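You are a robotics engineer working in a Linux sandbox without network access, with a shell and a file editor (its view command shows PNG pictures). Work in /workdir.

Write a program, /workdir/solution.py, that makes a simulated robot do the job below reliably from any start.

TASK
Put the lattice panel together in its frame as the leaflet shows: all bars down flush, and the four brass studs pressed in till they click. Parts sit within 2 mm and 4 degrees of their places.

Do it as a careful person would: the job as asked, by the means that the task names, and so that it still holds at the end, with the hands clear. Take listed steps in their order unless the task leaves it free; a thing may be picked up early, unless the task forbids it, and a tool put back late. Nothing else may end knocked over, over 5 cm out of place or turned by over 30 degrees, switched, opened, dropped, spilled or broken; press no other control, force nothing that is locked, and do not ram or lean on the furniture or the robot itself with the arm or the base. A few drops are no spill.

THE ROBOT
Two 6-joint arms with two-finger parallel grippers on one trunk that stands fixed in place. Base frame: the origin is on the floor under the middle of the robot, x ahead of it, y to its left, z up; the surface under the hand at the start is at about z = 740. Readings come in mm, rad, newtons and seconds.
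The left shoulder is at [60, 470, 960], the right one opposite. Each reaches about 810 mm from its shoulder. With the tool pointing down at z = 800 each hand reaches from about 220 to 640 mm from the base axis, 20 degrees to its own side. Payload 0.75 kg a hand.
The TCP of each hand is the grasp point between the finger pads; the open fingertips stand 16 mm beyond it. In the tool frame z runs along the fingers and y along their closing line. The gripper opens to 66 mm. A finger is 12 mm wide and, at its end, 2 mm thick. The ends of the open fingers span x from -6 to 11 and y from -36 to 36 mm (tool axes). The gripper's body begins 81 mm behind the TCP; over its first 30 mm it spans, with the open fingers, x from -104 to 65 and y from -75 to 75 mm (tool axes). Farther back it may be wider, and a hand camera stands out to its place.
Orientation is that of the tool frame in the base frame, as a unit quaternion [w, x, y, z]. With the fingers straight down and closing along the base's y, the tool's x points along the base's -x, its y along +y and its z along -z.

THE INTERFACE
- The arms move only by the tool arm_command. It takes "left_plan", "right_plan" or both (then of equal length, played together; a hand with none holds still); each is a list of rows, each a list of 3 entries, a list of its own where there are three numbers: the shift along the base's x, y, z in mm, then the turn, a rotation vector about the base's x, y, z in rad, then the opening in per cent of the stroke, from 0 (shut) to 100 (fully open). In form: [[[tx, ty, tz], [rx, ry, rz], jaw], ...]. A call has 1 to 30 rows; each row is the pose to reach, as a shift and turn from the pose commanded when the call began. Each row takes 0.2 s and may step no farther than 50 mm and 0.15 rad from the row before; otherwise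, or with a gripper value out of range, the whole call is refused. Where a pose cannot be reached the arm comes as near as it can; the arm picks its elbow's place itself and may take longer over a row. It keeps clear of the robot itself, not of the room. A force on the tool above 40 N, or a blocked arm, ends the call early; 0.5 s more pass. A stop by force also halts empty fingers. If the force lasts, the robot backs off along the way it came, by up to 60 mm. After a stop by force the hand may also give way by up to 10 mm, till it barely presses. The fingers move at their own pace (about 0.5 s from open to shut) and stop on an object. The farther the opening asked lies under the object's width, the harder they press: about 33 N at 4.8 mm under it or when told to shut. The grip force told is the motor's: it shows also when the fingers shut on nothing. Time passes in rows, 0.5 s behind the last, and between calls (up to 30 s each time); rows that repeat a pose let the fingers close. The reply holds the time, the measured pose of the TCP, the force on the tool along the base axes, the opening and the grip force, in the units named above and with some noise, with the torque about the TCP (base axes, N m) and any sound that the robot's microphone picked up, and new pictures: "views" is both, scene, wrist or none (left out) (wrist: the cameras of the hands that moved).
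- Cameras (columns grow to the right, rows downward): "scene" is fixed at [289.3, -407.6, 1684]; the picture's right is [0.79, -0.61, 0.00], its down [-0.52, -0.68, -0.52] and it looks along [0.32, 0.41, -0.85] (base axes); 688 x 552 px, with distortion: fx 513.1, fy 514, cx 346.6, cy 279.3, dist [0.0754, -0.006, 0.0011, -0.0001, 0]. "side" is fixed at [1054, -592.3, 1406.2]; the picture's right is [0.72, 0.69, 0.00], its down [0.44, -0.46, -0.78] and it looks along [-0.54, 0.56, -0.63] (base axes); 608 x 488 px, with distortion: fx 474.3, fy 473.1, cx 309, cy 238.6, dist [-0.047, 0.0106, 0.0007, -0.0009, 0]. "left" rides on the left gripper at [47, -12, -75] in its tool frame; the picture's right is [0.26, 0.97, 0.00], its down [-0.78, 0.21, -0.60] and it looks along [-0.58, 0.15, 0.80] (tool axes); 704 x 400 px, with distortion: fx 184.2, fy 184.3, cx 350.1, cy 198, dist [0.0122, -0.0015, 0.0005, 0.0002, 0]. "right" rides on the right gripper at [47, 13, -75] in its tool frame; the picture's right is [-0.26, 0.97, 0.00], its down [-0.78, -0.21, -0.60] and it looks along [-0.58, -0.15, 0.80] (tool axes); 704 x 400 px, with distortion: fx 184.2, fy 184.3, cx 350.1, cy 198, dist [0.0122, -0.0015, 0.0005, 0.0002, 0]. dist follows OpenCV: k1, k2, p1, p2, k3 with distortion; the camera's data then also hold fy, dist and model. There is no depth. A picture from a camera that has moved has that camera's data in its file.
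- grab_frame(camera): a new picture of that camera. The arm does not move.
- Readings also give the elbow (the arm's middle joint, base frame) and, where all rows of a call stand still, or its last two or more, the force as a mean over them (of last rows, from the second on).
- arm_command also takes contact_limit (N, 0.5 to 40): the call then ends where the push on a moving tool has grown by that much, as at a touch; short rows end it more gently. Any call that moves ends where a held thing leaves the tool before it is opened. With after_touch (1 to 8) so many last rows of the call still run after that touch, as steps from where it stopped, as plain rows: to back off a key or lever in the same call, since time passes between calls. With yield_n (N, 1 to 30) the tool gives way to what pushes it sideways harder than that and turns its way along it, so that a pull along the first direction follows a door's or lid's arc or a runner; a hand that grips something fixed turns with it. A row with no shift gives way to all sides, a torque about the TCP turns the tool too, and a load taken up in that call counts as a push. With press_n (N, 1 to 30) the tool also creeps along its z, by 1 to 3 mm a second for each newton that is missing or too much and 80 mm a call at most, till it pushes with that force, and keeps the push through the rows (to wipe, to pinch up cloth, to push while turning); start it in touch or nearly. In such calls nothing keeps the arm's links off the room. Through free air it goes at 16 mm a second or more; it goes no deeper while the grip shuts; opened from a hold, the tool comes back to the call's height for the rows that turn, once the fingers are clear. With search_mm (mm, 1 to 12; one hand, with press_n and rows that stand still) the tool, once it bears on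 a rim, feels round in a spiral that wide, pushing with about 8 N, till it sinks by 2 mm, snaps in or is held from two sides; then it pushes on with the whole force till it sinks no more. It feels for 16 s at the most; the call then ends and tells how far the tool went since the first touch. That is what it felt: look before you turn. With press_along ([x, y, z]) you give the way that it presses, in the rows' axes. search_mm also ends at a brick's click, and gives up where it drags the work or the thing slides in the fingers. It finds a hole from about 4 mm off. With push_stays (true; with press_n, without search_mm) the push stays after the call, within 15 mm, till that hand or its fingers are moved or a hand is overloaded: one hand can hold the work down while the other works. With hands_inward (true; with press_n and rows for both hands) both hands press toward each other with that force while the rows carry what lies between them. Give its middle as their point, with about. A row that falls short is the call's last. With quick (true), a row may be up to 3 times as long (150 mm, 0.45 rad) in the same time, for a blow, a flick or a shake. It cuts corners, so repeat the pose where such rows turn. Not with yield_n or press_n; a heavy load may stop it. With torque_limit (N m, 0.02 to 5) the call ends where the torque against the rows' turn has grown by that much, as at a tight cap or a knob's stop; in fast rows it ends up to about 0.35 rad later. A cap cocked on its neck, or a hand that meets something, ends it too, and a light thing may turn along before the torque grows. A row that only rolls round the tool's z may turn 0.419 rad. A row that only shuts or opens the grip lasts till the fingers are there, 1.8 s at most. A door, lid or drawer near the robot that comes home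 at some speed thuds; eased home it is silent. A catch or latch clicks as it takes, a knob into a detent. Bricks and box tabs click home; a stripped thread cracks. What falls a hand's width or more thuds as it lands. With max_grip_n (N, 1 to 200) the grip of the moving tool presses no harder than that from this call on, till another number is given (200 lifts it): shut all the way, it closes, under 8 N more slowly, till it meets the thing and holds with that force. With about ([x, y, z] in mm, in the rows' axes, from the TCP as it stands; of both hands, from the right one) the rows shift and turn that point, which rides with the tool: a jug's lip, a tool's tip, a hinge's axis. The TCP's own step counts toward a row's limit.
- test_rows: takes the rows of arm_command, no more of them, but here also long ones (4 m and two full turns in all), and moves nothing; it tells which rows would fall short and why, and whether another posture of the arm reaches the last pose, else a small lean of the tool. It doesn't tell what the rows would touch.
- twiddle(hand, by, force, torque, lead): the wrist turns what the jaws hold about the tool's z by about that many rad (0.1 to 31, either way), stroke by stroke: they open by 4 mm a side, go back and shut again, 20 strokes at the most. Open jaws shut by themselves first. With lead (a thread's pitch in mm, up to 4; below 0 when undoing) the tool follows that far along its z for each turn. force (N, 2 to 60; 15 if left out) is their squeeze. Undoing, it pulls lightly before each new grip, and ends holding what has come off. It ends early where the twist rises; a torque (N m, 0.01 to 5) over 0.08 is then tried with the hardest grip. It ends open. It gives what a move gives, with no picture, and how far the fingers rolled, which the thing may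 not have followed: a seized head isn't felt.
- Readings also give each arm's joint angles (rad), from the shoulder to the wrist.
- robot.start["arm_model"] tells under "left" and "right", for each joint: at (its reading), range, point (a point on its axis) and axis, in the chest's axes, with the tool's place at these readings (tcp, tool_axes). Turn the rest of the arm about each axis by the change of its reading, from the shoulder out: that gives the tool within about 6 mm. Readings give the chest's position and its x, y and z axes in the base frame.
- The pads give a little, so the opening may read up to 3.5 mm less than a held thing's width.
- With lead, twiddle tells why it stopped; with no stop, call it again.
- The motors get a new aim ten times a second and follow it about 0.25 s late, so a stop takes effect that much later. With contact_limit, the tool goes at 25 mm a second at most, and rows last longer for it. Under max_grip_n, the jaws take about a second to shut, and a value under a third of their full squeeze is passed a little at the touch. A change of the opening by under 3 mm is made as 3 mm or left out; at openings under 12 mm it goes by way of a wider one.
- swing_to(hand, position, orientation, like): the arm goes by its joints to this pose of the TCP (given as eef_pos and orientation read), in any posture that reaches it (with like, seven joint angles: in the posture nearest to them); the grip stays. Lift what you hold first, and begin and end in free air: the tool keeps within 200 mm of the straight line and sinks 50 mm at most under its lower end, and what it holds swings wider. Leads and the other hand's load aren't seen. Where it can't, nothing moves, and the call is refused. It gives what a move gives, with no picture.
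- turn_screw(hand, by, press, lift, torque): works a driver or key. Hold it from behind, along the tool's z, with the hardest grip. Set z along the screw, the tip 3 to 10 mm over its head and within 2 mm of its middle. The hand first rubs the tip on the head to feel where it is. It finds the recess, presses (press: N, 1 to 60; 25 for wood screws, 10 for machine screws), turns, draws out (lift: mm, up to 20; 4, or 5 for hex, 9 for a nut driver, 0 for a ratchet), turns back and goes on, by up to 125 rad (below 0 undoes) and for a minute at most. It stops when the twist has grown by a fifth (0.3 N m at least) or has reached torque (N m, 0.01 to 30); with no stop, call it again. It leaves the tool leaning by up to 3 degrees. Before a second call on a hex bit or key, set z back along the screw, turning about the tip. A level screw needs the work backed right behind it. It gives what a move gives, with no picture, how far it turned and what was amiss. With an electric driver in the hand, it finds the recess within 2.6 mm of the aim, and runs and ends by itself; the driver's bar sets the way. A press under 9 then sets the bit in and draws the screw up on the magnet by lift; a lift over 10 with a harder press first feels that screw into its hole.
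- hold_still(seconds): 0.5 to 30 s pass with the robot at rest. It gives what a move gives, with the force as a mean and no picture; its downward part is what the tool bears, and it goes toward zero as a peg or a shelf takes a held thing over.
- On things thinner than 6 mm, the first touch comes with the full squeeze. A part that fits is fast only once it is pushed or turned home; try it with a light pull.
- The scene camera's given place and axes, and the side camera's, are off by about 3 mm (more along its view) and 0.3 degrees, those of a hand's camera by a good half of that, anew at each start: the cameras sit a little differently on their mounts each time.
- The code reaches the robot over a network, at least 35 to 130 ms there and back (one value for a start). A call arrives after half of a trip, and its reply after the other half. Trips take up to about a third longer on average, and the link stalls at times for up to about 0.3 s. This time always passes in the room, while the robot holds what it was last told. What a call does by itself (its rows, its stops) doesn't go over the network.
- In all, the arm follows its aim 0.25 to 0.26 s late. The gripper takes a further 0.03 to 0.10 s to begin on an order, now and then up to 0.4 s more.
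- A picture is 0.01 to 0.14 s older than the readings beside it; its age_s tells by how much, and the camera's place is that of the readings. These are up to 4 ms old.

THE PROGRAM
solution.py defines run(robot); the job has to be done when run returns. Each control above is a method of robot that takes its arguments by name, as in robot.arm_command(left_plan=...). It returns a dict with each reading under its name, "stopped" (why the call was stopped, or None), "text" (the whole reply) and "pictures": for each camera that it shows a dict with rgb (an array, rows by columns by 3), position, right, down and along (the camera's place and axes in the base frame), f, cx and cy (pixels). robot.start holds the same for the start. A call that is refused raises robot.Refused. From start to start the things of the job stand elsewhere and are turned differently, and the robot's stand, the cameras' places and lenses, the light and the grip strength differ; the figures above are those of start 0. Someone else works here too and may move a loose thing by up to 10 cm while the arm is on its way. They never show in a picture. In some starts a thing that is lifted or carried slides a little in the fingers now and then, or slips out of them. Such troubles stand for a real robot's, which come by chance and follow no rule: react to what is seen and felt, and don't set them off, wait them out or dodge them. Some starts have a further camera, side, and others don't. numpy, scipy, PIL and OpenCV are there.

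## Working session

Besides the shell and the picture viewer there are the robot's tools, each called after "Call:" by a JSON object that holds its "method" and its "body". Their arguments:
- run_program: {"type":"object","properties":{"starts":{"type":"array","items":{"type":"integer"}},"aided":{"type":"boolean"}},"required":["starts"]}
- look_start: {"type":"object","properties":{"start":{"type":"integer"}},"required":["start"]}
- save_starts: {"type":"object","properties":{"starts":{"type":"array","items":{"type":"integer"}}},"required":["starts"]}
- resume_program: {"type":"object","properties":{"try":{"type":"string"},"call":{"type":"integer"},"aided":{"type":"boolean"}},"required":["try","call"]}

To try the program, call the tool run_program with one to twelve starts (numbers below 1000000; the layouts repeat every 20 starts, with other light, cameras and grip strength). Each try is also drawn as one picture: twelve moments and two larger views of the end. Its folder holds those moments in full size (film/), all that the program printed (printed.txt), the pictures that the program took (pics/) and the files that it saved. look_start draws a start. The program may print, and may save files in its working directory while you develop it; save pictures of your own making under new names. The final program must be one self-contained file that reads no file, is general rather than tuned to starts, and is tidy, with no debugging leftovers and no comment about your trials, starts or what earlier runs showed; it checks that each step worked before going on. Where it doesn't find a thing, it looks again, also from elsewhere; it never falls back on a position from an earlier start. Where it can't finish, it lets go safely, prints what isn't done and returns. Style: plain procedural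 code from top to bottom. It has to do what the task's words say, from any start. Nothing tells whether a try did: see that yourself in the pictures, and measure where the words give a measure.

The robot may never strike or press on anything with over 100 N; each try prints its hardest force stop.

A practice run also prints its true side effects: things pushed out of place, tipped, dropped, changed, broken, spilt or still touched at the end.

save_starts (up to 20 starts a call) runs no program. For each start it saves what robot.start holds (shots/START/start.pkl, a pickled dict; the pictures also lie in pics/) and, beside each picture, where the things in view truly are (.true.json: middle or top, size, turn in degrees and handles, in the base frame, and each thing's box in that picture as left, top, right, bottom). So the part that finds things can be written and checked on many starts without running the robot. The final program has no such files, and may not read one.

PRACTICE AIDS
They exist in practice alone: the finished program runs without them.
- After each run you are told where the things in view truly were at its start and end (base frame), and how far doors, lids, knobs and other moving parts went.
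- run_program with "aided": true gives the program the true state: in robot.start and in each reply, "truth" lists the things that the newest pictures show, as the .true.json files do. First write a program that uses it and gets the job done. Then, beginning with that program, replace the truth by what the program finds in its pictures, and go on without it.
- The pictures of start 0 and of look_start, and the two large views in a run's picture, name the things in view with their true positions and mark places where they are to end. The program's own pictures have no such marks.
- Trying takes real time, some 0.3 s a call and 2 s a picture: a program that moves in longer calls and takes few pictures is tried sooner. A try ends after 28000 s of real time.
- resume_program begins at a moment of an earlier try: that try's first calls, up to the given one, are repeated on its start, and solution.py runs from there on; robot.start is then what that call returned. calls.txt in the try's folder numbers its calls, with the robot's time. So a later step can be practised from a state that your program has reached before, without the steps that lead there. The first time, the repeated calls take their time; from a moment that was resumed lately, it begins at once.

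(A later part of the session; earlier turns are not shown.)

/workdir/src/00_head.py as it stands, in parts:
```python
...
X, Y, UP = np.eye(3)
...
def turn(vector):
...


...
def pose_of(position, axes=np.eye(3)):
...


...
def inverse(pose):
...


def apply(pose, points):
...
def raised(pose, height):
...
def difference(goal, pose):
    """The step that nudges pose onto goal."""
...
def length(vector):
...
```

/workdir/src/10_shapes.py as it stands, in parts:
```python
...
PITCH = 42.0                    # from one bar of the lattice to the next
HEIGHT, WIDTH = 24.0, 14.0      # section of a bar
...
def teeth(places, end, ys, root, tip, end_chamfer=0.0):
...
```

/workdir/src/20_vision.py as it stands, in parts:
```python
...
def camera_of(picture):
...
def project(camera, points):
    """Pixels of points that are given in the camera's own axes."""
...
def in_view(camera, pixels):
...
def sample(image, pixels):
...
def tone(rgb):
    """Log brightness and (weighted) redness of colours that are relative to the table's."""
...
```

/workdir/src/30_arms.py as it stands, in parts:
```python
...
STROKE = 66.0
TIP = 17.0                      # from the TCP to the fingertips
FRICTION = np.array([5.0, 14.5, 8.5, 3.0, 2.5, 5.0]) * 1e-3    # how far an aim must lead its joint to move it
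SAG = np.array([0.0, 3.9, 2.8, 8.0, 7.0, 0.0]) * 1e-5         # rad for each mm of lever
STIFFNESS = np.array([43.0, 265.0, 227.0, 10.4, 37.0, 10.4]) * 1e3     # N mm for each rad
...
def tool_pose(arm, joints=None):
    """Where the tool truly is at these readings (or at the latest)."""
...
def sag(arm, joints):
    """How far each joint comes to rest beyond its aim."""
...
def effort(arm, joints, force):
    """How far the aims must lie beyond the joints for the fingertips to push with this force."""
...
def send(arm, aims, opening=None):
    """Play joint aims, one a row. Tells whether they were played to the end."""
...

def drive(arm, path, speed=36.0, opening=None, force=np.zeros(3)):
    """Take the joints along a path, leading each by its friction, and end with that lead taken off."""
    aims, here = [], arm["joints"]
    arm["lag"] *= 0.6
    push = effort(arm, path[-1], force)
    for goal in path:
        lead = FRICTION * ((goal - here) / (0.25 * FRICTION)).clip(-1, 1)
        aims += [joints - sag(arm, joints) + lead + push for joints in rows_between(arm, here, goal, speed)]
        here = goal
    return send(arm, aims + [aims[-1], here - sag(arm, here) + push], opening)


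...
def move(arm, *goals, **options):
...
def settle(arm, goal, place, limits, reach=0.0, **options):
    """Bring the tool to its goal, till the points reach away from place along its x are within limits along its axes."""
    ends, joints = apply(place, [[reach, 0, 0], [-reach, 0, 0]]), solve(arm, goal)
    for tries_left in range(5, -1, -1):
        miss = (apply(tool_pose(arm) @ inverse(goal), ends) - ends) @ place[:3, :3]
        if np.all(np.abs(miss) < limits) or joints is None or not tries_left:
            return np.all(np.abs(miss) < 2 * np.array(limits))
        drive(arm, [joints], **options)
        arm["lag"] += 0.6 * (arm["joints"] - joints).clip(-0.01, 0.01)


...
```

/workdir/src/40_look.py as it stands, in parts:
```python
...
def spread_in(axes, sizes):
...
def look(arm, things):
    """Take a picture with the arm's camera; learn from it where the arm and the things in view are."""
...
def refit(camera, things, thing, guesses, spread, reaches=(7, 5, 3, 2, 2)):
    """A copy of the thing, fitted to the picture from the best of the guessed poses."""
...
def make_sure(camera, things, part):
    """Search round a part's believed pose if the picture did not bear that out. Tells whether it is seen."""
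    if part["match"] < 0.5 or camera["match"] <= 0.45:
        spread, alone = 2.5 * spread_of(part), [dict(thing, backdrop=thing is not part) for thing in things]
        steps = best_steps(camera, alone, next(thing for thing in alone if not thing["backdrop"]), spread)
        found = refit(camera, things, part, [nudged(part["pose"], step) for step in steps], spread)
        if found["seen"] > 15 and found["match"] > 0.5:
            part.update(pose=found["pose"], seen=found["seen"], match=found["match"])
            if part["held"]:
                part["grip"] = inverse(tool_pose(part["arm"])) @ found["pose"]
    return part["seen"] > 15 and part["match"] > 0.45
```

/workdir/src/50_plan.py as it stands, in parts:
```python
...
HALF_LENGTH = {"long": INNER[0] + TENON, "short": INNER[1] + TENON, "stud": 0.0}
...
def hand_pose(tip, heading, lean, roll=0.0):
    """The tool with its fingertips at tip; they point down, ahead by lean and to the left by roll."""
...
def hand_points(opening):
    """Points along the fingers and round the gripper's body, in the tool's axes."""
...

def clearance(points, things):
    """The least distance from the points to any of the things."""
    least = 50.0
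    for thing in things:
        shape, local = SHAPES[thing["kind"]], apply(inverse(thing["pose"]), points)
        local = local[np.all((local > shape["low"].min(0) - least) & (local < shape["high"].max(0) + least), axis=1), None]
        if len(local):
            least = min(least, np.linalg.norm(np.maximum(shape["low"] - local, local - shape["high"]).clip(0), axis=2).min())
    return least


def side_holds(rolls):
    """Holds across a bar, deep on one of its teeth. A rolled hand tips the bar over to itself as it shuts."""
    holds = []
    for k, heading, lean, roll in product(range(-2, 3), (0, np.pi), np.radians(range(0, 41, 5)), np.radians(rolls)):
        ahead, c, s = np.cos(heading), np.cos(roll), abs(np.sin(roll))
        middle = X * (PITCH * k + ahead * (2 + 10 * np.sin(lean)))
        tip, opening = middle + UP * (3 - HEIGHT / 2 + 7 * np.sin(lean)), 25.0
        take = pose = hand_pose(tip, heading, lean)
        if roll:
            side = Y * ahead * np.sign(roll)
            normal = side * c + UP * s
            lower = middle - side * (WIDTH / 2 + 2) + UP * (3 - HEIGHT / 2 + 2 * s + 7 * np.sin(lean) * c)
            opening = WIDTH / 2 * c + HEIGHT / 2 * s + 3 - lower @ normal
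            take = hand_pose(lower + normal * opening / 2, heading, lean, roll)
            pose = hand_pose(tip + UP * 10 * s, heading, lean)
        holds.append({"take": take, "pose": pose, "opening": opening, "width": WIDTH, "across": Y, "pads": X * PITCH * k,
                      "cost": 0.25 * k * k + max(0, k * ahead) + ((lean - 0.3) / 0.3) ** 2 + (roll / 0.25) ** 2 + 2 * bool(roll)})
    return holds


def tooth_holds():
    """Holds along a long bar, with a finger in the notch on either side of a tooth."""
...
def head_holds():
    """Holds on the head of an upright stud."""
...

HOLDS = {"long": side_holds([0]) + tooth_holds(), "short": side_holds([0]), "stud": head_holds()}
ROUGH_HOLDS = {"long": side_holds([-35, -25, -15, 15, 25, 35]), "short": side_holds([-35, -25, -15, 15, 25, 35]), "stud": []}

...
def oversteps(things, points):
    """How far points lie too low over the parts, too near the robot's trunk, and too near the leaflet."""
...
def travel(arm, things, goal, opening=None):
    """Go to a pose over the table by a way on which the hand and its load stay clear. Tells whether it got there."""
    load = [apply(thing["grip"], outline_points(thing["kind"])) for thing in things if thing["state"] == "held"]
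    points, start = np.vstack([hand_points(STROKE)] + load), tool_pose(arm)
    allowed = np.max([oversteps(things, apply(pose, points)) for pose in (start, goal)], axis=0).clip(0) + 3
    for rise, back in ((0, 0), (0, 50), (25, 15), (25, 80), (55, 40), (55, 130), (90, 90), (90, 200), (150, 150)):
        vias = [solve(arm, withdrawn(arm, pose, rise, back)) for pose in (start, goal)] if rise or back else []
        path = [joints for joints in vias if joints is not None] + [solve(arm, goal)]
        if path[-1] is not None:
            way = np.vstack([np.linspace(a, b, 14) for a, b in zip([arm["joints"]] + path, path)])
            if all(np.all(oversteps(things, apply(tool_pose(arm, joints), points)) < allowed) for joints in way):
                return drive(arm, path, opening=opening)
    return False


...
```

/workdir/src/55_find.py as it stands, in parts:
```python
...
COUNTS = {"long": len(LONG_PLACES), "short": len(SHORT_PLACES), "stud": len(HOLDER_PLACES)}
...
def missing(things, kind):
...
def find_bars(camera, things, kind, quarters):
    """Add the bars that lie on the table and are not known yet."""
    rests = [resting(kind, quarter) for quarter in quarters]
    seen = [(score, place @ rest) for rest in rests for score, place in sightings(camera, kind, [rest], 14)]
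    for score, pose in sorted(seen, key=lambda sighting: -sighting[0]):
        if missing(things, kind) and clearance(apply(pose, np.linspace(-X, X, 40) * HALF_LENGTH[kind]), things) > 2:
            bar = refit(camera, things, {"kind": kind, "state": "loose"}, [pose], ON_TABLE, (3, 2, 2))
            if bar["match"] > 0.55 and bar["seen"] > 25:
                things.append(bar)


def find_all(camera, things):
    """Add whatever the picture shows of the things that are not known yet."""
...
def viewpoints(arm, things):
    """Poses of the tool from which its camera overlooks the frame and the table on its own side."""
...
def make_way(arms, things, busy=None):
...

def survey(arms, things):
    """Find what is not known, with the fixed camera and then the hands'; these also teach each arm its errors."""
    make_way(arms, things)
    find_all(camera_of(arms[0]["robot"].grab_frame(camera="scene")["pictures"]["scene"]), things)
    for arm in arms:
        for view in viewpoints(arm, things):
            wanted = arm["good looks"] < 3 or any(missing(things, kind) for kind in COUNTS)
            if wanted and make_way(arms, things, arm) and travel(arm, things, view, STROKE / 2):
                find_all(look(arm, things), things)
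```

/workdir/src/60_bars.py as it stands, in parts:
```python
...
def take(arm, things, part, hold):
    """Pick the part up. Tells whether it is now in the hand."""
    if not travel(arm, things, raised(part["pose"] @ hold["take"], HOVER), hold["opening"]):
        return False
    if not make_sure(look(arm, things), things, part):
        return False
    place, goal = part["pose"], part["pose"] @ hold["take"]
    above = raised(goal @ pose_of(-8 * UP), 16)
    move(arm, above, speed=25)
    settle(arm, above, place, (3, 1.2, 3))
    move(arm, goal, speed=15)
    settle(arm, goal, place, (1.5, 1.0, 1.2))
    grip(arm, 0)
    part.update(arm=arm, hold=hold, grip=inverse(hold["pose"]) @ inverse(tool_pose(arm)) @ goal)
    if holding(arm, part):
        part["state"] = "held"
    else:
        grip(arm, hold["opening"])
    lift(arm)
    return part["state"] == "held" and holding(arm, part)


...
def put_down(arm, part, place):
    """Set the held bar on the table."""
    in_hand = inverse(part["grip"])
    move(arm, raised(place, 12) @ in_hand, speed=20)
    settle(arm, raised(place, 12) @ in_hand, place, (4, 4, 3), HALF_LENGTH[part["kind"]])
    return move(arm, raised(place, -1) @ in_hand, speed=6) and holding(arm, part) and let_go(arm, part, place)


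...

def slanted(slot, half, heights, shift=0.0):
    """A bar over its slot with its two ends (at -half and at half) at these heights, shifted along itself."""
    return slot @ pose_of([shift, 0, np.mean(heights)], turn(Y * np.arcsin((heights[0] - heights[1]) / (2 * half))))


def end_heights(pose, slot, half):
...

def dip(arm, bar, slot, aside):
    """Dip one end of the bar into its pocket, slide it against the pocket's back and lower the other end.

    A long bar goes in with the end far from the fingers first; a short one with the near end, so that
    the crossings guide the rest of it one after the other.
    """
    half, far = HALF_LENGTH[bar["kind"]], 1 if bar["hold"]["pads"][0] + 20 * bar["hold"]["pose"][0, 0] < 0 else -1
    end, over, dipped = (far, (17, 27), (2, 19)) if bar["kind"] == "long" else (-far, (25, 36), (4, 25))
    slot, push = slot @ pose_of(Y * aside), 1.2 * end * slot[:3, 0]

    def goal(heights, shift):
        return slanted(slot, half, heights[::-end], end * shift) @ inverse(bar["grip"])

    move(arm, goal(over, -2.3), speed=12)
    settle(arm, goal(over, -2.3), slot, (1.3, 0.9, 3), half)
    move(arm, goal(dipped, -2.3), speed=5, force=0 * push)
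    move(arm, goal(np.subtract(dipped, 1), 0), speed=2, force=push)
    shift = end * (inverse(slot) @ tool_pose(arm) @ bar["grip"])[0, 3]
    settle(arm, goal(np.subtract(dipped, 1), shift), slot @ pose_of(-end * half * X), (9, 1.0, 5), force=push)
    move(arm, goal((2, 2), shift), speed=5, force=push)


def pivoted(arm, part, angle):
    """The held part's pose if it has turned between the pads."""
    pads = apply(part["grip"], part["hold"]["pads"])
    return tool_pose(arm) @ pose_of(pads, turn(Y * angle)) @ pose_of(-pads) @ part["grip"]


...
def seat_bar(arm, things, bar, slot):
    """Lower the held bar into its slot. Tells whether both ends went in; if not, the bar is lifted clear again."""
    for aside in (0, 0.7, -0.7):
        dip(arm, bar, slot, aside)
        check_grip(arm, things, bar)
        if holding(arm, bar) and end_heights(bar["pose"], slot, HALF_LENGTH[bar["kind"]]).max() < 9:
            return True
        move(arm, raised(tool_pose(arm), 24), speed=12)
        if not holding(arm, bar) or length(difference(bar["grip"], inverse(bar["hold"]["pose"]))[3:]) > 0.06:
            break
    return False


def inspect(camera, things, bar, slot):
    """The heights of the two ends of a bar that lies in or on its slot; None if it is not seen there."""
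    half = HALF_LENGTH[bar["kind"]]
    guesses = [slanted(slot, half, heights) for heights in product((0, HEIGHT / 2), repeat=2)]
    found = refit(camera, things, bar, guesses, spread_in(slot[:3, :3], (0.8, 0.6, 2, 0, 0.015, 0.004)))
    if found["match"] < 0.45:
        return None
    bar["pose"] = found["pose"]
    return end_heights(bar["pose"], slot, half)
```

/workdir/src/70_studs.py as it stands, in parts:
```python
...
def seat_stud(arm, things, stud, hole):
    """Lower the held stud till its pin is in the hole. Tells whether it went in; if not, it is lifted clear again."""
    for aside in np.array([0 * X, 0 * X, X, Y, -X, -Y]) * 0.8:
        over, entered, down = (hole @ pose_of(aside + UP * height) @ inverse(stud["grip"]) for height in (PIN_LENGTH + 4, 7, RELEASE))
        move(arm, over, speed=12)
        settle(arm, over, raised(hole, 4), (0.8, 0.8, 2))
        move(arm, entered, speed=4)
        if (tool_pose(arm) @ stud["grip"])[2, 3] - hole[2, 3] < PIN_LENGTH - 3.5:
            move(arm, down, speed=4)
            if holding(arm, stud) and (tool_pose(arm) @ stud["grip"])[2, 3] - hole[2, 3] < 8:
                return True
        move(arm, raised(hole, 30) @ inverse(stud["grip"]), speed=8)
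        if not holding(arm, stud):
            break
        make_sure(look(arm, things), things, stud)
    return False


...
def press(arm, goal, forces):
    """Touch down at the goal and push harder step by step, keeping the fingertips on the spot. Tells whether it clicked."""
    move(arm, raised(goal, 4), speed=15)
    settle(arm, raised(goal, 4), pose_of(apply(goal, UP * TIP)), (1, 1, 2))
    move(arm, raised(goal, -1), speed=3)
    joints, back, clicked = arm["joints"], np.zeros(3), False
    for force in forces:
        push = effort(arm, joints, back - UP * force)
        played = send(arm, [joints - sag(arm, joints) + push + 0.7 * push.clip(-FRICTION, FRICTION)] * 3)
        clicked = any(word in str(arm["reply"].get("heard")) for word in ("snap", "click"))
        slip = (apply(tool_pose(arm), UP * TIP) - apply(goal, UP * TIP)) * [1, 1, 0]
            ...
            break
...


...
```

```bash
cd /workdir && sed -n '239,420p' runs/020_start1/trace.txt | cut -c1-170 | grep -v "^stud\|^short\|^long" | head -150; grep -h KEYS runs/*/trace.txt | cut -c1-200 | sort | uniq | head -30
```

```text
CARRY call 365 t 599 stud [ 494. -376.] -> [454.  -98.3] right tooth k=0 lean=15 head=-40 cost 14.9 plan 0.8s
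  look 367 r m0.51/178 shift 0.3 3 | m0.10/30 x 0.0 y [0. 0.] z [0. 0.] F [ 0.5 -1.4 -1.5]
  refit m1.00/31 x 8.6 y [11. 11.] z [0. 0.]
  settle 0 True [-2.1 -0.2 -0.9 -2.1 -0.2 -0.9]
  settle 2 True [-0.4 -0.6 -0.9 -0.4 -0.6 -0.9]
  gap 19.0
  look 377 r m0.74/612 shift 0.8 3 held m0.86/22 grip p [ 1.  -0.1 -0.1] r [-0.  3. -0.] | m0.86/22 x -0.5 y [-0.2 -0.2] z [36. 36.] F [-0.1 -0.5 -0.6]
  settle 4 True [-0.5  0.8 -1.5 -0.5  0.8 -1.5]
  look 387 r m0.72/740 shift 0.6 2 | m1.00/29 x -0.2 y [0.7 0.7] z [2. 2.] F [ 2.8  3.1 -0.6]
  refit m1.00/29 x 0.1 y [0.1 0.1] z [0.7 0.7]
  height 0.6990734009283415
CARRY call 387 t 631 stud [453.9 -98.1] -> [674.7 208.6] left tooth k=0 lean=40 head=-120 cost 5.0 plan 0.2s
  look 390 l m0.84/1424 shift 0.4 1 | m0.94/35 x -0.1 y [-0.2 -0.2] z [0. 0.] F [-3.6  6.7  0.8]
  settle 0 True [-1.3  0.6 -0.8 -1.3  0.6 -0.8]
  settle 3 True [ 1.1  0.1 -1.2  1.1  0.1 -1.2]
  gap 19.6
  look 401 l m0.80/505 shift 0.6 1 held m0.73/22 grip p [1.4 0.  0.1] r [0. 6. 0.] | m0.73/22 x 0.9 y [0.5 0.5] z [37.5 37.5] F [-0.4  0.1 -0.7]
  settle 2 True [ 0.5  0.3 -1.6  0.5  0.3 -1.6]
  look 409 l m0.74/394 shift 0.5 1 | m0.88/32 x 0.6 y [0.7 0.7] z [2. 2.] F [-2.9  1.6 -1.4]
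  refit m0.88/32 x 0.1 y [-0.1 -0.1] z [1. 1.]
  height 0.9840150339850879
  look 411 l m0.76/1045 shift 0.4 1 | m0.88/32 x 0.1 y [-0. -0.] z [1. 1.] F [ 5.2 -3.3 -0.6]
    tip [-0.6  1.4  0.5] rot [ 8.  7. -1.] F [ 1.4 -0.5 -0.1]
    tip [-0.5  1.2  0. ] rot [ 6.  5. -1.] F [-0.3  0.1 -1.6]
    tip [-1.2  1.3  0.3] rot [ 5.  2. -1.] F [ 5.  -2.4 -1.1]
    tip [0.3 0.8 4.1] rot [ 5. -0. -1.] F [ 5.4 -2.3 -0.6]
  settle 3 True [0.3 0.8 0.1 0.3 0.8 0.1]
    tip [-1.   0.6 -0.1] rot [ 3.  5. -0.] F [-5.8  3.3  0.7]
    tip [-5.4  1.1 -2.7] rot [ 8. 27.  0.] F [-5.3  1.4 10.9]
    tip [-4.3  1.7 -3. ] rot [16. 20. -0.] F [-6.4  0.2 14.9]
    tip [-3.6  1.1 -3. ] rot [14. 15. -1.] F [-2.9 -1.3 17.6]
    tip [-2.8  1.5 -2.8] rot [14.  9. -5.] F [-1.7 -2.6 20.6]
   KEYS call 421 {'heard': 'snap'}
    tip [-3.3  1.2 -3.8] rot [16. 10. -4.] F [-10.4   2.   22.4]
    tip [-3.   0.7 -3.3] rot [ 5. 13. -0.] F [-7.9  4.3  0.5]
    tip [-2.8  0.4 18. ] rot [ 1. 14.  2.] F [ 7.  -3.5 -0.5]
    tip [-4.4  0.7 49. ] rot [ 2. 21.  3.] F [-0.9  0.8 -1.1]
pressed True
  look 425 l m0.74/1075 shift 1.5 4 | m0.85/26 x 0.2 y [0.7 0.7] z [1. 1.] F [-0.9  0.8 -1.1]
  refit m0.80/25 x -0.1 y [0.1 0.1] z [0. 0.]
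  height 0.035178432310658536
CARRY call 425 t 687 stud [ 546. -376.] -> [454.  -98.3] right tooth k=0 lean=15 head=-20 cost 15.0 plan 0.8s
  look 428 r m0.50/162 shift 0.3 1 | m0.04/26 x 0.0 y [0. 0.] z [0. 0.] F [-4.5 -1.2 -0.8]
  refit m1.00/27 x 8.6 y [10.9 10.9] z [0. 0.]
  settle 2 True [-0.  -0.6  1.4 -0.  -0.6  1.4]
  settle 1 True [-0.6  0.3 -0.9 -0.6  0.3 -0.9]
  gap 19.0
  look 439 r m0.79/443 shift 0.5 2 held m0.90/20 grip p [ 1.2 -0.1  0.1] r [-0.  6.  0.] | m0.90/20 x -0.6 y [-0.3 -0.3] z [37.3 37.3] F [ 0.9  0.  -1.7]
  settle 2 True [-0.3 -0.9 -0.1 -0.3 -0.9 -0.1]
  look 447 r m0.78/617 shift 0.1 1 | m0.97/29 x 0.1 y [0.6 0.6] z [2. 2.] F [ 1.2  0.6 -0.9]
  refit m1.00/28 x 0.1 y [0.2 0.2] z [1.6 1.6]
  height 1.6284638396148239
CARRY call 447 t 722 stud [453.8 -98. ] -> [452.7 207.7] left tooth k=0 lean=40 head=-120 cost 4.3 plan 0.2s
  look 450 l m0.82/1262 shift 1.2 2 | m0.97/36 x 0.4 y [0.1 0.1] z [0. 0.] F [-8.2 10.  -0.1]
  settle 0 True [ 1.2  0.4 -0.8  1.2  0.4 -0.8]
  settle 2 True [-0.6 -0.2  0.4 -0.6 -0.2  0.4]
  gap 19.3
  look 460 l m0.81/1507 shift 0.9 1 held m0.62/24 grip p [0.4 0.  0.2] r [-0.  0.  0.] | m0.62/24 x 0.9 y [1.1 1.1] z [35.3 35.3] F [-0.5  0.1 -1.6]
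  settle 2 True [0.6 0.1 0.1 0.6 0.1 0.1]
  look 468 l m0.83/1597 shift 0.6 1 | m1.00/34 x 0.4 y [0.3 0.3] z [2. 2.] F [1.  0.6 1.3]
  refit m0.94/34 x 0.1 y [-0.1 -0.1] z [1.5 1.5]
  height 1.4581538655947952
  look 470 l m0.73/895 shift 0.6 1 | m1.00/27 x 0.3 y [-0.2 -0.2] z [1.5 1.5] F [-1.5  1.2 -1.4]
    tip [-1.7  1.8  2.2] rot [5. 5. 1.] F [ 1.1 -1.4 -0.7]
    tip [-1.4  1.3  2.6] rot [ 4.  4. -1.] F [ 1.3 -1.6 -2.4]
    tip [-0.3  0.1  3.5] rot [-2.  0.  4.] F [ 1.2 -0.5 -0.8]
  settle 2 True [-0.3  0.  -0.5 -0.3  0.  -0.5]
    tip [ 0.2  1.3 -1.5] rot [ 6. -1. -4.] F [-0.2 -0.4  0.8]
    tip [-0.4  1.8 -1.8] rot [ 8.  1. -2.] F [ 2.4 -0.8 10.9]
    tip [-0.8  1.2 -1.8] rot [3. 5. 3.] F [ 4.6  0.6 14. ]
    tip [-0.9  1.2 -2.2] rot [ 1.  7. 10.] F [ 3.8  2.9 16.1]
   KEYS call 478 {'heard': 'snap'}
    tip [-0.1  1.4 -3. ] rot [-4.  5. 13.] F [ 5.6  2.1 22.2]
    tip [-1.2  2.5 -3. ] rot [11.  3. -1.] F [ 4.2 -3.1 -1.4]
    tip [-0.8  3.4 19.6] rot [14.  0.  1.] F [ 0.4  1.1 -0.3]
    tip [-0.8  3.7 52.6] rot [15. -1.  2.] F [ 3.  -1.3 -0.6]
pressed True
  look 482 l m0.74/897 shift 0.5 2 | m1.00/25 x 0.6 y [0. 0.] z [1.5 1.5] F [ 3.  -1.3 -0.6]
  refit m1.00/25 x 0.1 y [-0.1 -0.1] z [0.3 0.3]
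  height 0.25285164546141914
CARRY call 482 t 777 stud [ 598. -376.] -> [676.  -97.4] right tooth k=0 lean=40 head=60 cost 6.9 plan 0.2s
  look 485 r m0.67/317 shift 0.5 4 | m0.09/34 x 0.0 y [0. 0.] z [0. 0.] F [ 0.3  0.  -1.3]
  refit m1.00/29 x 9.2 y [10.7 10.7] z [0. 0.]
  settle 1 True [-0.8 -0.7 -2.7 -0.8 -0.7 -2.7]
  settle 0 True [-1.2  0.9 -0.5 -1.2  0.9 -0.5]
  gap 19.6
  look 494 r m0.83/1158 shift 0.7 3 held m0.76/25 grip p [ 0.6 -0.   0.2] r [-0. -2.  0.] | m0.76/25 x -0.1 y [-1.5 -1.5] z [36.6 36.6] F [ 8.3  5.3 -1.2]
  settle 3 True [-0.8  0.7  0.6 -0.8  0.7  0.6]
  look 503 r m0.81/965 shift 0.6 3 | m0.06/35 x 0.0 y [0. 0.] z [2. 2.] F [ 7.4  4.4 -0.7]
  refit m0.09/35 x 0.0 y [0. 0.] z [0.4 0.4]
  height None
  look 505 r m0.83/1165 shift 0.6 3 | m0.00/32 x 0.0 y [0. 0.] z [2. 2.] F [ 3.7  1.3 -1.4]
    tip [-0.7 -0.8 -0.4] rot [-8.  1. -0.] F [ 3.2  0.5 -0.4]
    tip [-0.7  0.5  1.1] rot [-1.  1.  1.] F [ 6.4  3.4 -1.6]
    tip [-1.2  0.5  0.5] rot [-3.  1.  5.] F [ 5.2  3.3 -1.6]
    tip [-0.5 -0.6  3.7] rot [ 0.  2. -3.] F [ 3.3  2.  -1.1]
  settle 3 True [-0.5 -0.6 -0.3 -0.5 -0.6 -0.3]
    tip [-0.8 -0.8 -3. ] rot [-0.  4. -4.] F [-5.6 -2.4  0.6]
    tip [ -6.8  -5.5 -14.9] rot [-25.  29.  -2.] F [4.3 1.5 8. ]
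    tip [-3.  -2.3 -8.7] rot [-5. 13. -2.] F [-3.6 -1.8 -0.8]
    tip [-3.8 -3.   7.2] rot [-10.  20.  -1.] F [ 6.5  3.8 -2.7]
    tip [-3.8 -3.6 37.2] rot [-12.  22.  -5.] F [ 4.  3. -2.]
pressed False
  look 515 r m0.82/1175 shift 0.4 1 | m0.00/34 x 0.0 y [0. 0.] z [2. 2.] F [ 4.  3. -2.]
  refit m0.00/34 x 0.0 y [-0. -0.] z [0. 0.]
  height None
CARRY call 515 t 824 stud [ 650. -376.] -> [454.  -98.3] right side k=0 lean=15 head=-0 cost 3.0 plan 0.1s
  look 517 r m0.63/102 shift 0.5 3 | m0.03/31 x 0.0 y [0. 0.] z [0. 0.] F [ 0.5 -0.5 -0.9]
  refit m1.00/25 x 9.1 y [11. 11.] z [0. 0.]
  settle 2 True [ 0.4  1.1 -0.5  0.4  1.1 -0.5]
  settle 0 True [-0.5 -0.1 -0.7 -0.5 -0.1 -0.7]
  gap 19.6
  look 527 r m0.86/431 shift 0.5 2 held m0.95/19 grip p [ 1.  -0.1 -0.2] r [-0.  8. -0.] | m0.95/19 x 0.3 y [-2.6 -2.6] z [36.5 36.5] F [ 0.  -0.5 -0.5]
  settle 5 True [ 0.5 -0.3  0.7  0.5 -0.3  0.7]
  look 538 r m0.79/585 shift 0.1 1 | m1.00/31 x -0.2 y [0.3 0.3] z [2. 2.] F [ 4.5  3.8 -0.6]
  refit m1.00/31 x 0.1 y [0.1 0.1] z [1.4 1.4]
  height 1.3732196553094127
  look 540 r m0.76/518 shift 0.6 2 | m1.00/31 x 0.1 y [0.3 0.3] z [1.4 1.4] F [-2.  -2.7  0.2]
    tip [-2.8 -1.2  1.6] rot [-3.  7. -2.] F [-1.6 -0.9 -0.7]
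    tip [-0.7 -0.6  3.8] rot [-1.  2. -1.] F [ 2.   2.  -0.7]
  settle 1 True [-0.7 -0.6 -0.2 -0.7 -0.6 -0.2]
    tip [ 0.2 -0.8 -1.6] rot [-2. -4.  3.] F [5.2 3.7 1.6]
    tip [-0.9 -2.3 -1.8] rot [-5. -8.  6.] F [ 1.  -0.2 10.4]
    tip [-1.5 -1.6 -1.8] rot [ 0. -4. -0.] F [ 2.9 -1.3 12.8]
    tip [-1.  -0.8 -2.2] rot [ 3. -6.  1.] F [-0.2 -3.  17.4]
   KEYS call 547 {'heard': 'snap'}
    tip [-0.1 -1.2 -2.8] rot [ 5. -8. -1.] F [ 1.9 -1.3 22. ]
    tip [-1.6 -3.3 -2.7] rot [-6. -0. -0.] F [-1.3 -2.   0.7]
    tip [-1.5 -3.9 18.4] rot [-4. -6.  1.] F [3.6 2.  1.1]
    tip [-1.  -3.4 51. ] rot [-4. -7.  2.] F [ 3.3  2.6 -0.5]
pressed True
  look 551 r m0.79/564 shift 0.5 2 | m1.00/27 x -0.4 y [0.5 0.5] z [1.4 1.4] F [ 3.3  2.6 -0.5]
  refit m0.96/26 x -0.1 y [0.2 0.2] z [0.8 0.8]
  height 0.7792371275274945
   KEYS call 10 {"right joints allow a turn about the tool's z of": [4.014, -2.094]}
   KEYS call 11 {"right joints allow a turn about the tool's z of": [4.014, -2.094]}
   KEYS call 12 {"right joints allow a turn about the tool's z of": [4.014, -2.094]}
   KEYS call 13 {"right joints allow a turn about the tool's z of": [4.014, -1.92]}
   KEYS call 14 {"right joints allow a turn about the tool's z of": [4.014, -1.92]}
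   KEYS call 15 {"right joints allow a turn about the tool's z of": [4.014, -1.92]}
   KEYS call 16 {"right joints allow a turn about the tool's z of": [4.014, -2.094]}
   KEYS call 17 {"right joints allow a turn about the tool's z of": [2.793, -3.142]}
   KEYS call 19 {"right joints allow a turn about the tool's z of": [2.793, -3.142]}
   KEYS call 2 {"right joints allow a turn about the tool's z of": [2.793, -3.142]}
   KEYS call 20 {"right joints allow a turn about the tool's z of": [2.793, -3.142]}
   KEYS call 22 {"right joints allow a turn about the tool's z of": [2.793, -3.142]}
   KEYS call 25 {"right joints allow a turn about the tool's z of": [2.793, -3.142]}
   KEYS call 27 {"right joints allow a turn about the tool's z of": [2.793, -3.142]}
   KEYS call 29 {"right joints allow a turn about the tool's z of": [2.793, -3.142]}
   KEYS call 30 {'heard': 'snap'}
   KEYS call 31 {"right joints allow a turn about the tool's z of": [2.793, -3.142]}
   KEYS call 33 {"right joints allow a turn about the tool's z of": [2.793, -3.142]}
   KEYS call 35 {"right joints allow a turn about the tool's z of": [2.793, -3.142]}
   KEYS call 37 {"right joints allow a turn about the tool's z of": [2.793, -3.142]}
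   KEYS call 4 {"right joints allow a turn about the tool's z of": [4.014, -1.92]}
   KEYS call 40 {"right joints allow a turn about the tool's z of": [2.793, -3.142]}
   KEYS call 42 {"right joints allow a turn about the tool's z of": [2.793, -3.142]}
   KEYS call 421 {'heard': 'snap'}
   KEYS call 43 {"right joints allow a turn about the tool's z of": [2.793, -3.142]}
   KEYS call 47 {"right joints allow a turn about the tool's z of": [1.047, -4.887]}
   KEYS call 478 {'heard': 'snap'}
   KEYS call 49 {"right joints allow a turn about the tool's z of": [0.873, -5.061]}
   KEYS call 50 {"right joints allow a turn about the tool's z of": [0.873, -5.061]}
   KEYS call 51 {"right joints allow a turn about the tool's z of": [0.873, -5.061]}
```

```bash
cd /workdir && mkdir -p bak && cp -r src bak/src_021 && python3 - <<'EOF'
import re
def sub(f,a,b,n=1):
    s=open('src/'+f).read();assert s.count(a)>=1,(f,a);assert n==0 or s.count(a)==n,(f,a,s.count(a));open('src/'+f,'w').write(s.replace(a,b))
# arms
sub('30_arms.py',"[5.0, 14.5, 8.5,","[5.0, 16.0, 8.5,")
sub('30_arms.py',"[0.0, 3.9, 2.8,","[0.0, 4.6, 2.8,")
sub('30_arms.py','''def drive(arm, path, speed=36.0, opening=None, force=np.zeros(3)):
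    """Take the joints along a path, leading each by its friction, and end with that lead taken off."""
    aims, here = [], arm["joints"]
    arm["lag"] *= 0.6
    push = effort(arm, path[-1], force)
''','''def drive(arm, path, speed=36.0, opening=None, force=None):
    """Take the joints along a path, leading each by its friction, and end with that lead taken off.

    A force is given where something may be touched. Moves in free air teach the arm its lag.
    """
    aims, here = [], arm["joints"]
    push = 0 if force is None else effort(arm, path[-1], force)
''')
sub('30_arms.py','''    return send(arm, aims + [aims[-1], here - sag(arm, here) + push], opening)
''','''    played = send(arm, aims + [aims[-1], here - sag(arm, here) + push], opening)
    if played and force is None:
        arm["lag"] += 0.15 * (arm["joints"] - here).clip(-0.01, 0.01)
    return played
''')
sub('30_arms.py','''        arm["lag"] += 0.6 * (arm["joints"] - joints).clip(-0.01, 0.01)
''','')
sub('30_arms.py','''TIP = 17.0 ''','''TOUCH = np.zeros(3)             # the force of a move that may end against something
TIP = 17.0 ''')
# look
sub('40_look.py','''        if found["seen"] > 15 and found["match"] > 0.5:''','''        if found["seen"] > 15 and found["match"] > max(0.5, part["match"] + 0.15):''')
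# plan
sub('50_plan.py','''def side_holds(rolls):
    """Holds across a bar, deep on one of its teeth. A rolled hand tips the bar over to itself as it shuts."""''',
'''def side_holds(rolls, depth, costs):
    """Holds across a bar at one of its teeth, which cost more or less from the near end to the far one.

    A rolled hand tips the bar over to itself as it shuts.
    """''')
sub('50_plan.py','''middle = X * (PITCH * k + ahead * (2 + 10 * np.sin(lean)))
        tip, opening = middle + UP * (3 - HEIGHT / 2 + 7 * np.sin(lean)), 25.0''','''middle = X * (PITCH * k + ahead * (2.4 + 10 * np.sin(lean)))
        tip, opening = middle + UP * (HEIGHT / 2 - depth + 7 * np.sin(lean)), 25.0''')
sub('50_plan.py','''UP * (3 - HEIGHT / 2 + 2 * s''','''UP * (HEIGHT / 2 - depth + 2 * s''')
sub('50_plan.py','''"cost": 0.25 * k * k + max(0, k * ahead) + ((lean''','''"cost": costs[2 + round(k * ahead)] + ((lean''')
sub('50_plan.py','''HOLDS = {"long": side_holds([0]) + tooth_holds(), "short": side_holds([0]), "stud": head_holds()}
ROUGH_HOLDS = {"long": side_holds([-35, -25, -15, 15, 25, 35]), "short": side_holds([-35, -25, -15, 15, 25, 35]), "stud": []}''',
'''HOLDS = {"long": side_holds([0], 21, (1, 0.3, 0, 1.3, 3)) + tooth_holds(), "short": side_holds([0], 17, (0, 3, 3, 4, 5)), "stud": head_holds()}
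ROUGH_HOLDS = {kind: side_holds([-35, -25, -15, 0, 15, 25, 35], 21, (1, 0.3, 0, 1.3, 3)) * (kind != "stud") for kind in HOLDS}''')
sub('50_plan.py','''    points, start = np.vstack([hand_points(STROKE)] + load), tool_pose(arm)
''','''    points = np.vstack([hand_points(STROKE)] + load)
    too_low = oversteps(things, apply(tool_pose(arm), points))[0]
    if too_low > 2:
        move(arm, raised(tool_pose(arm), too_low + 8), speed=15)
    start = tool_pose(arm)
''')
# find
s=open('src/55_find.py').read()
s=s[:s.index('def survey(')]+'''def gone(camera, thing):
    """Whether the picture shows bare table along a stretch of where a loose bar is believed to be."""
    if thing["kind"] not in ("long", "short") or thing["state"] != "loose":
        return False
    pixels = project(camera, apply(inverse(camera["pose"]), axis_points(thing)))
    brightness, redness = tone(sample(camera["image"], pixels[None]))[0].T
    return np.sum(in_view(camera, pixels) & (np.abs(brightness) < 0.35) & (redness < 0.15)) > 4


def survey(arms, things):
    """Check the things in the fixed camera's picture and find those that are not known, if need be with
    the hands' cameras. An arm that has not yet learnt its errors looks round as well."""
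    make_way(arms, things)
    camera = camera_of(arms[0]["robot"].grab_frame(camera="scene")["pictures"]["scene"])
    things[:] = [thing for thing in things if not gone(camera, thing)]
    find_all(camera, things)
    for arm in arms:
        for view in viewpoints(arm, things):
            wanted = arm["good looks"] < 3 or any(missing(things, kind) for kind in COUNTS)
            if wanted and make_way(arms, things, arm) and travel(arm, things, view, STROKE / 2):
                find_all(look(arm, things), things)
'''
s=s.replace('''clearance(apply(pose, np.linspace(-X, X, 40) * HALF_LENGTH[kind]), things)''','''clearance(axis_points({"kind": kind, "pose": pose}), things)''')
open('src/55_find.py','w').write(s)
sub('50_plan.py','''def clearance(points''','''def axis_points(part):
    half = HALF_LENGTH[part["kind"]]
    return apply(part["pose"], np.linspace(-X, X, 1 + int(half)) * half)


def clearance(points''')
# bars
s=open('src/60_bars.py').read()
a=s.index('def dip(');b=s.index('def pivoted(')
s=s[:a]+'''def dip(arm, bar, slot, aside):
    """Dip one end of the bar into its pocket, slide it against the pocket's back and lower the other end.

    A long bar goes in with the end far from the fingers first; a short one with the near end, so that
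    the crossings guide the rest of it one after the other.
    """
    half, far = HALF_LENGTH[bar["kind"]], 1 if bar["hold"]["pads"][0] + 20 * bar["hold"]["pose"][0, 0] < 0 else -1
    end, (over, dipped, nearly, down) = far if bar["kind"] == "long" else -far, DIPS[bar["kind"]]
    slot, push = slot @ pose_of(Y * aside), 2 * end * slot[:3, 0]

    def goal(heights, shift):
        return slanted(slot, half, heights[::-end], end * shift) @ inverse(bar["grip"])

    move(arm, goal(over, -3), speed=12)
    settle(arm, goal(over, -3), slot, (1.5, 1.0, 3), half)
    move(arm, goal(dipped, -3), speed=5, force=TOUCH)
    settle(arm, goal(dipped, -3), slot @ pose_of(end * half * X), (2, 1.5, 2.2), force=TOUCH)
    move(arm, goal(dipped, 0), speed=2, force=push)
    shift = end * (inverse(slot) @ tool_pose(arm) @ bar["grip"])[0, 3]
    move(arm, goal(nearly, shift), speed=5, force=push)
    settle(arm, goal(nearly, shift), slot @ pose_of(-end * half * X), (9, 1.0, 5), force=push)
    move(arm, goal(down, shift), speed=4, force=push)


'''+s[b:]
s=s.replace('''def slanted(''','''# Heights of a bar's leading and trailing end on its way into the slot.
DIPS = {"long": ((17, 27), (5, 21), (4, 16), (2, 1)), "short": ((25, 48), (8, 40), (7.5, 17), (3, -1))}


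def slanted(''')
s=s.replace('''half).max() < 9''','XX').replace('''HALF_LENGTH[bar["kind"]]).max() < 9''','''HALF_LENGTH[bar["kind"]]).max() < 8''')
s=s.replace('''    if not make_sure(look(arm, things), things, part):
        return False
''','''    believed = part["pose"]
    if not make_sure(look(arm, things), things, part):
        return False
    if part["kind"] != "stud" and length(difference(part["pose"], believed)[:3]) > 7:
        return False
''')
s=s.replace("settle(arm, goal, place, (1.5, 1.0, 1.2))","settle(arm, goal, place, (1.2, 1.0, 1.2))")
s=s.replace("@ in_hand, speed=6) and","@ in_hand, speed=6, force=TOUCH) and")
a=s.index('def inspect(')
s=s[:a]+'''def inspect(arm, things, bar, slot):
    """Look from the side at a bar that lies in or on its slot: the heights of its ends; None if it is not seen there."""
    half, heading = HALF_LENGTH[bar["kind"]], -np.sign(arm["points"][1][1]) * np.radians(50)
    travel(arm, things, hand_pose(slot[:3, 3] + turn(UP * heading) @ [-80, 0, 105], heading, np.radians(35)))
    guesses = [slanted(slot, half, heights) for heights in product((0, HEIGHT / 2), repeat=2)]
    found = refit(look(arm, things), things, bar, guesses, spread_in(slot[:3, :3], (0.5, 0.3, 2, 0, 0.015, 0.002)))
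    if found["match"] < 0.45:
        return None
    bar["pose"] = found["pose"]
    return end_heights(bar["pose"], slot, half)
'''
open('src/60_bars.py','w').write(s)
sub('70_studs.py',"move(arm, entered, speed=4)","move(arm, entered, speed=4, force=TOUCH)")
sub('70_studs.py',"move(arm, down, speed=4)","move(arm, down, speed=4, force=TOUCH)")
sub('70_studs.py',"move(arm, raised(goal, -1), speed=3)","move(arm, raised(goal, -1), speed=3, force=TOUCH)")
EOF
sed -n 1,12p src/60_bars.py; grep -n "def press_stud" -A10 src/70_studs.py
```

```text
# ---------------------------------------------------------------- taking and setting down

def lift(arm):
    move(arm, raised(tool_pose(arm), 22), speed=12)
    move(arm, raised(tool_pose(arm), HOVER - 22), speed=20)


def holding(arm, part):
    return abs(arm["gap"] - part["hold"]["width"] + 0.9) < 2.5

61:def press_stud(arms, things, stud, hole):
62-    """Press a stud that stands in its hole. Tells whether it clicked home."""
63-    spot = apply(hole, UP * (PROUD + HEAD_HEIGHT))
64-    _, goal, arm = min((pressing_pose(arm, things, spot) + (arm,) for arm in arms), key=lambda choice: choice[0])
65-    if goal is None or not make_way(arms, things, arm) or not travel(arm, things, raised(goal, 40), 0):
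66-        return False
67-    look(arm, things)
68-    return press(arm, goal, range(8, 37, 4))
```

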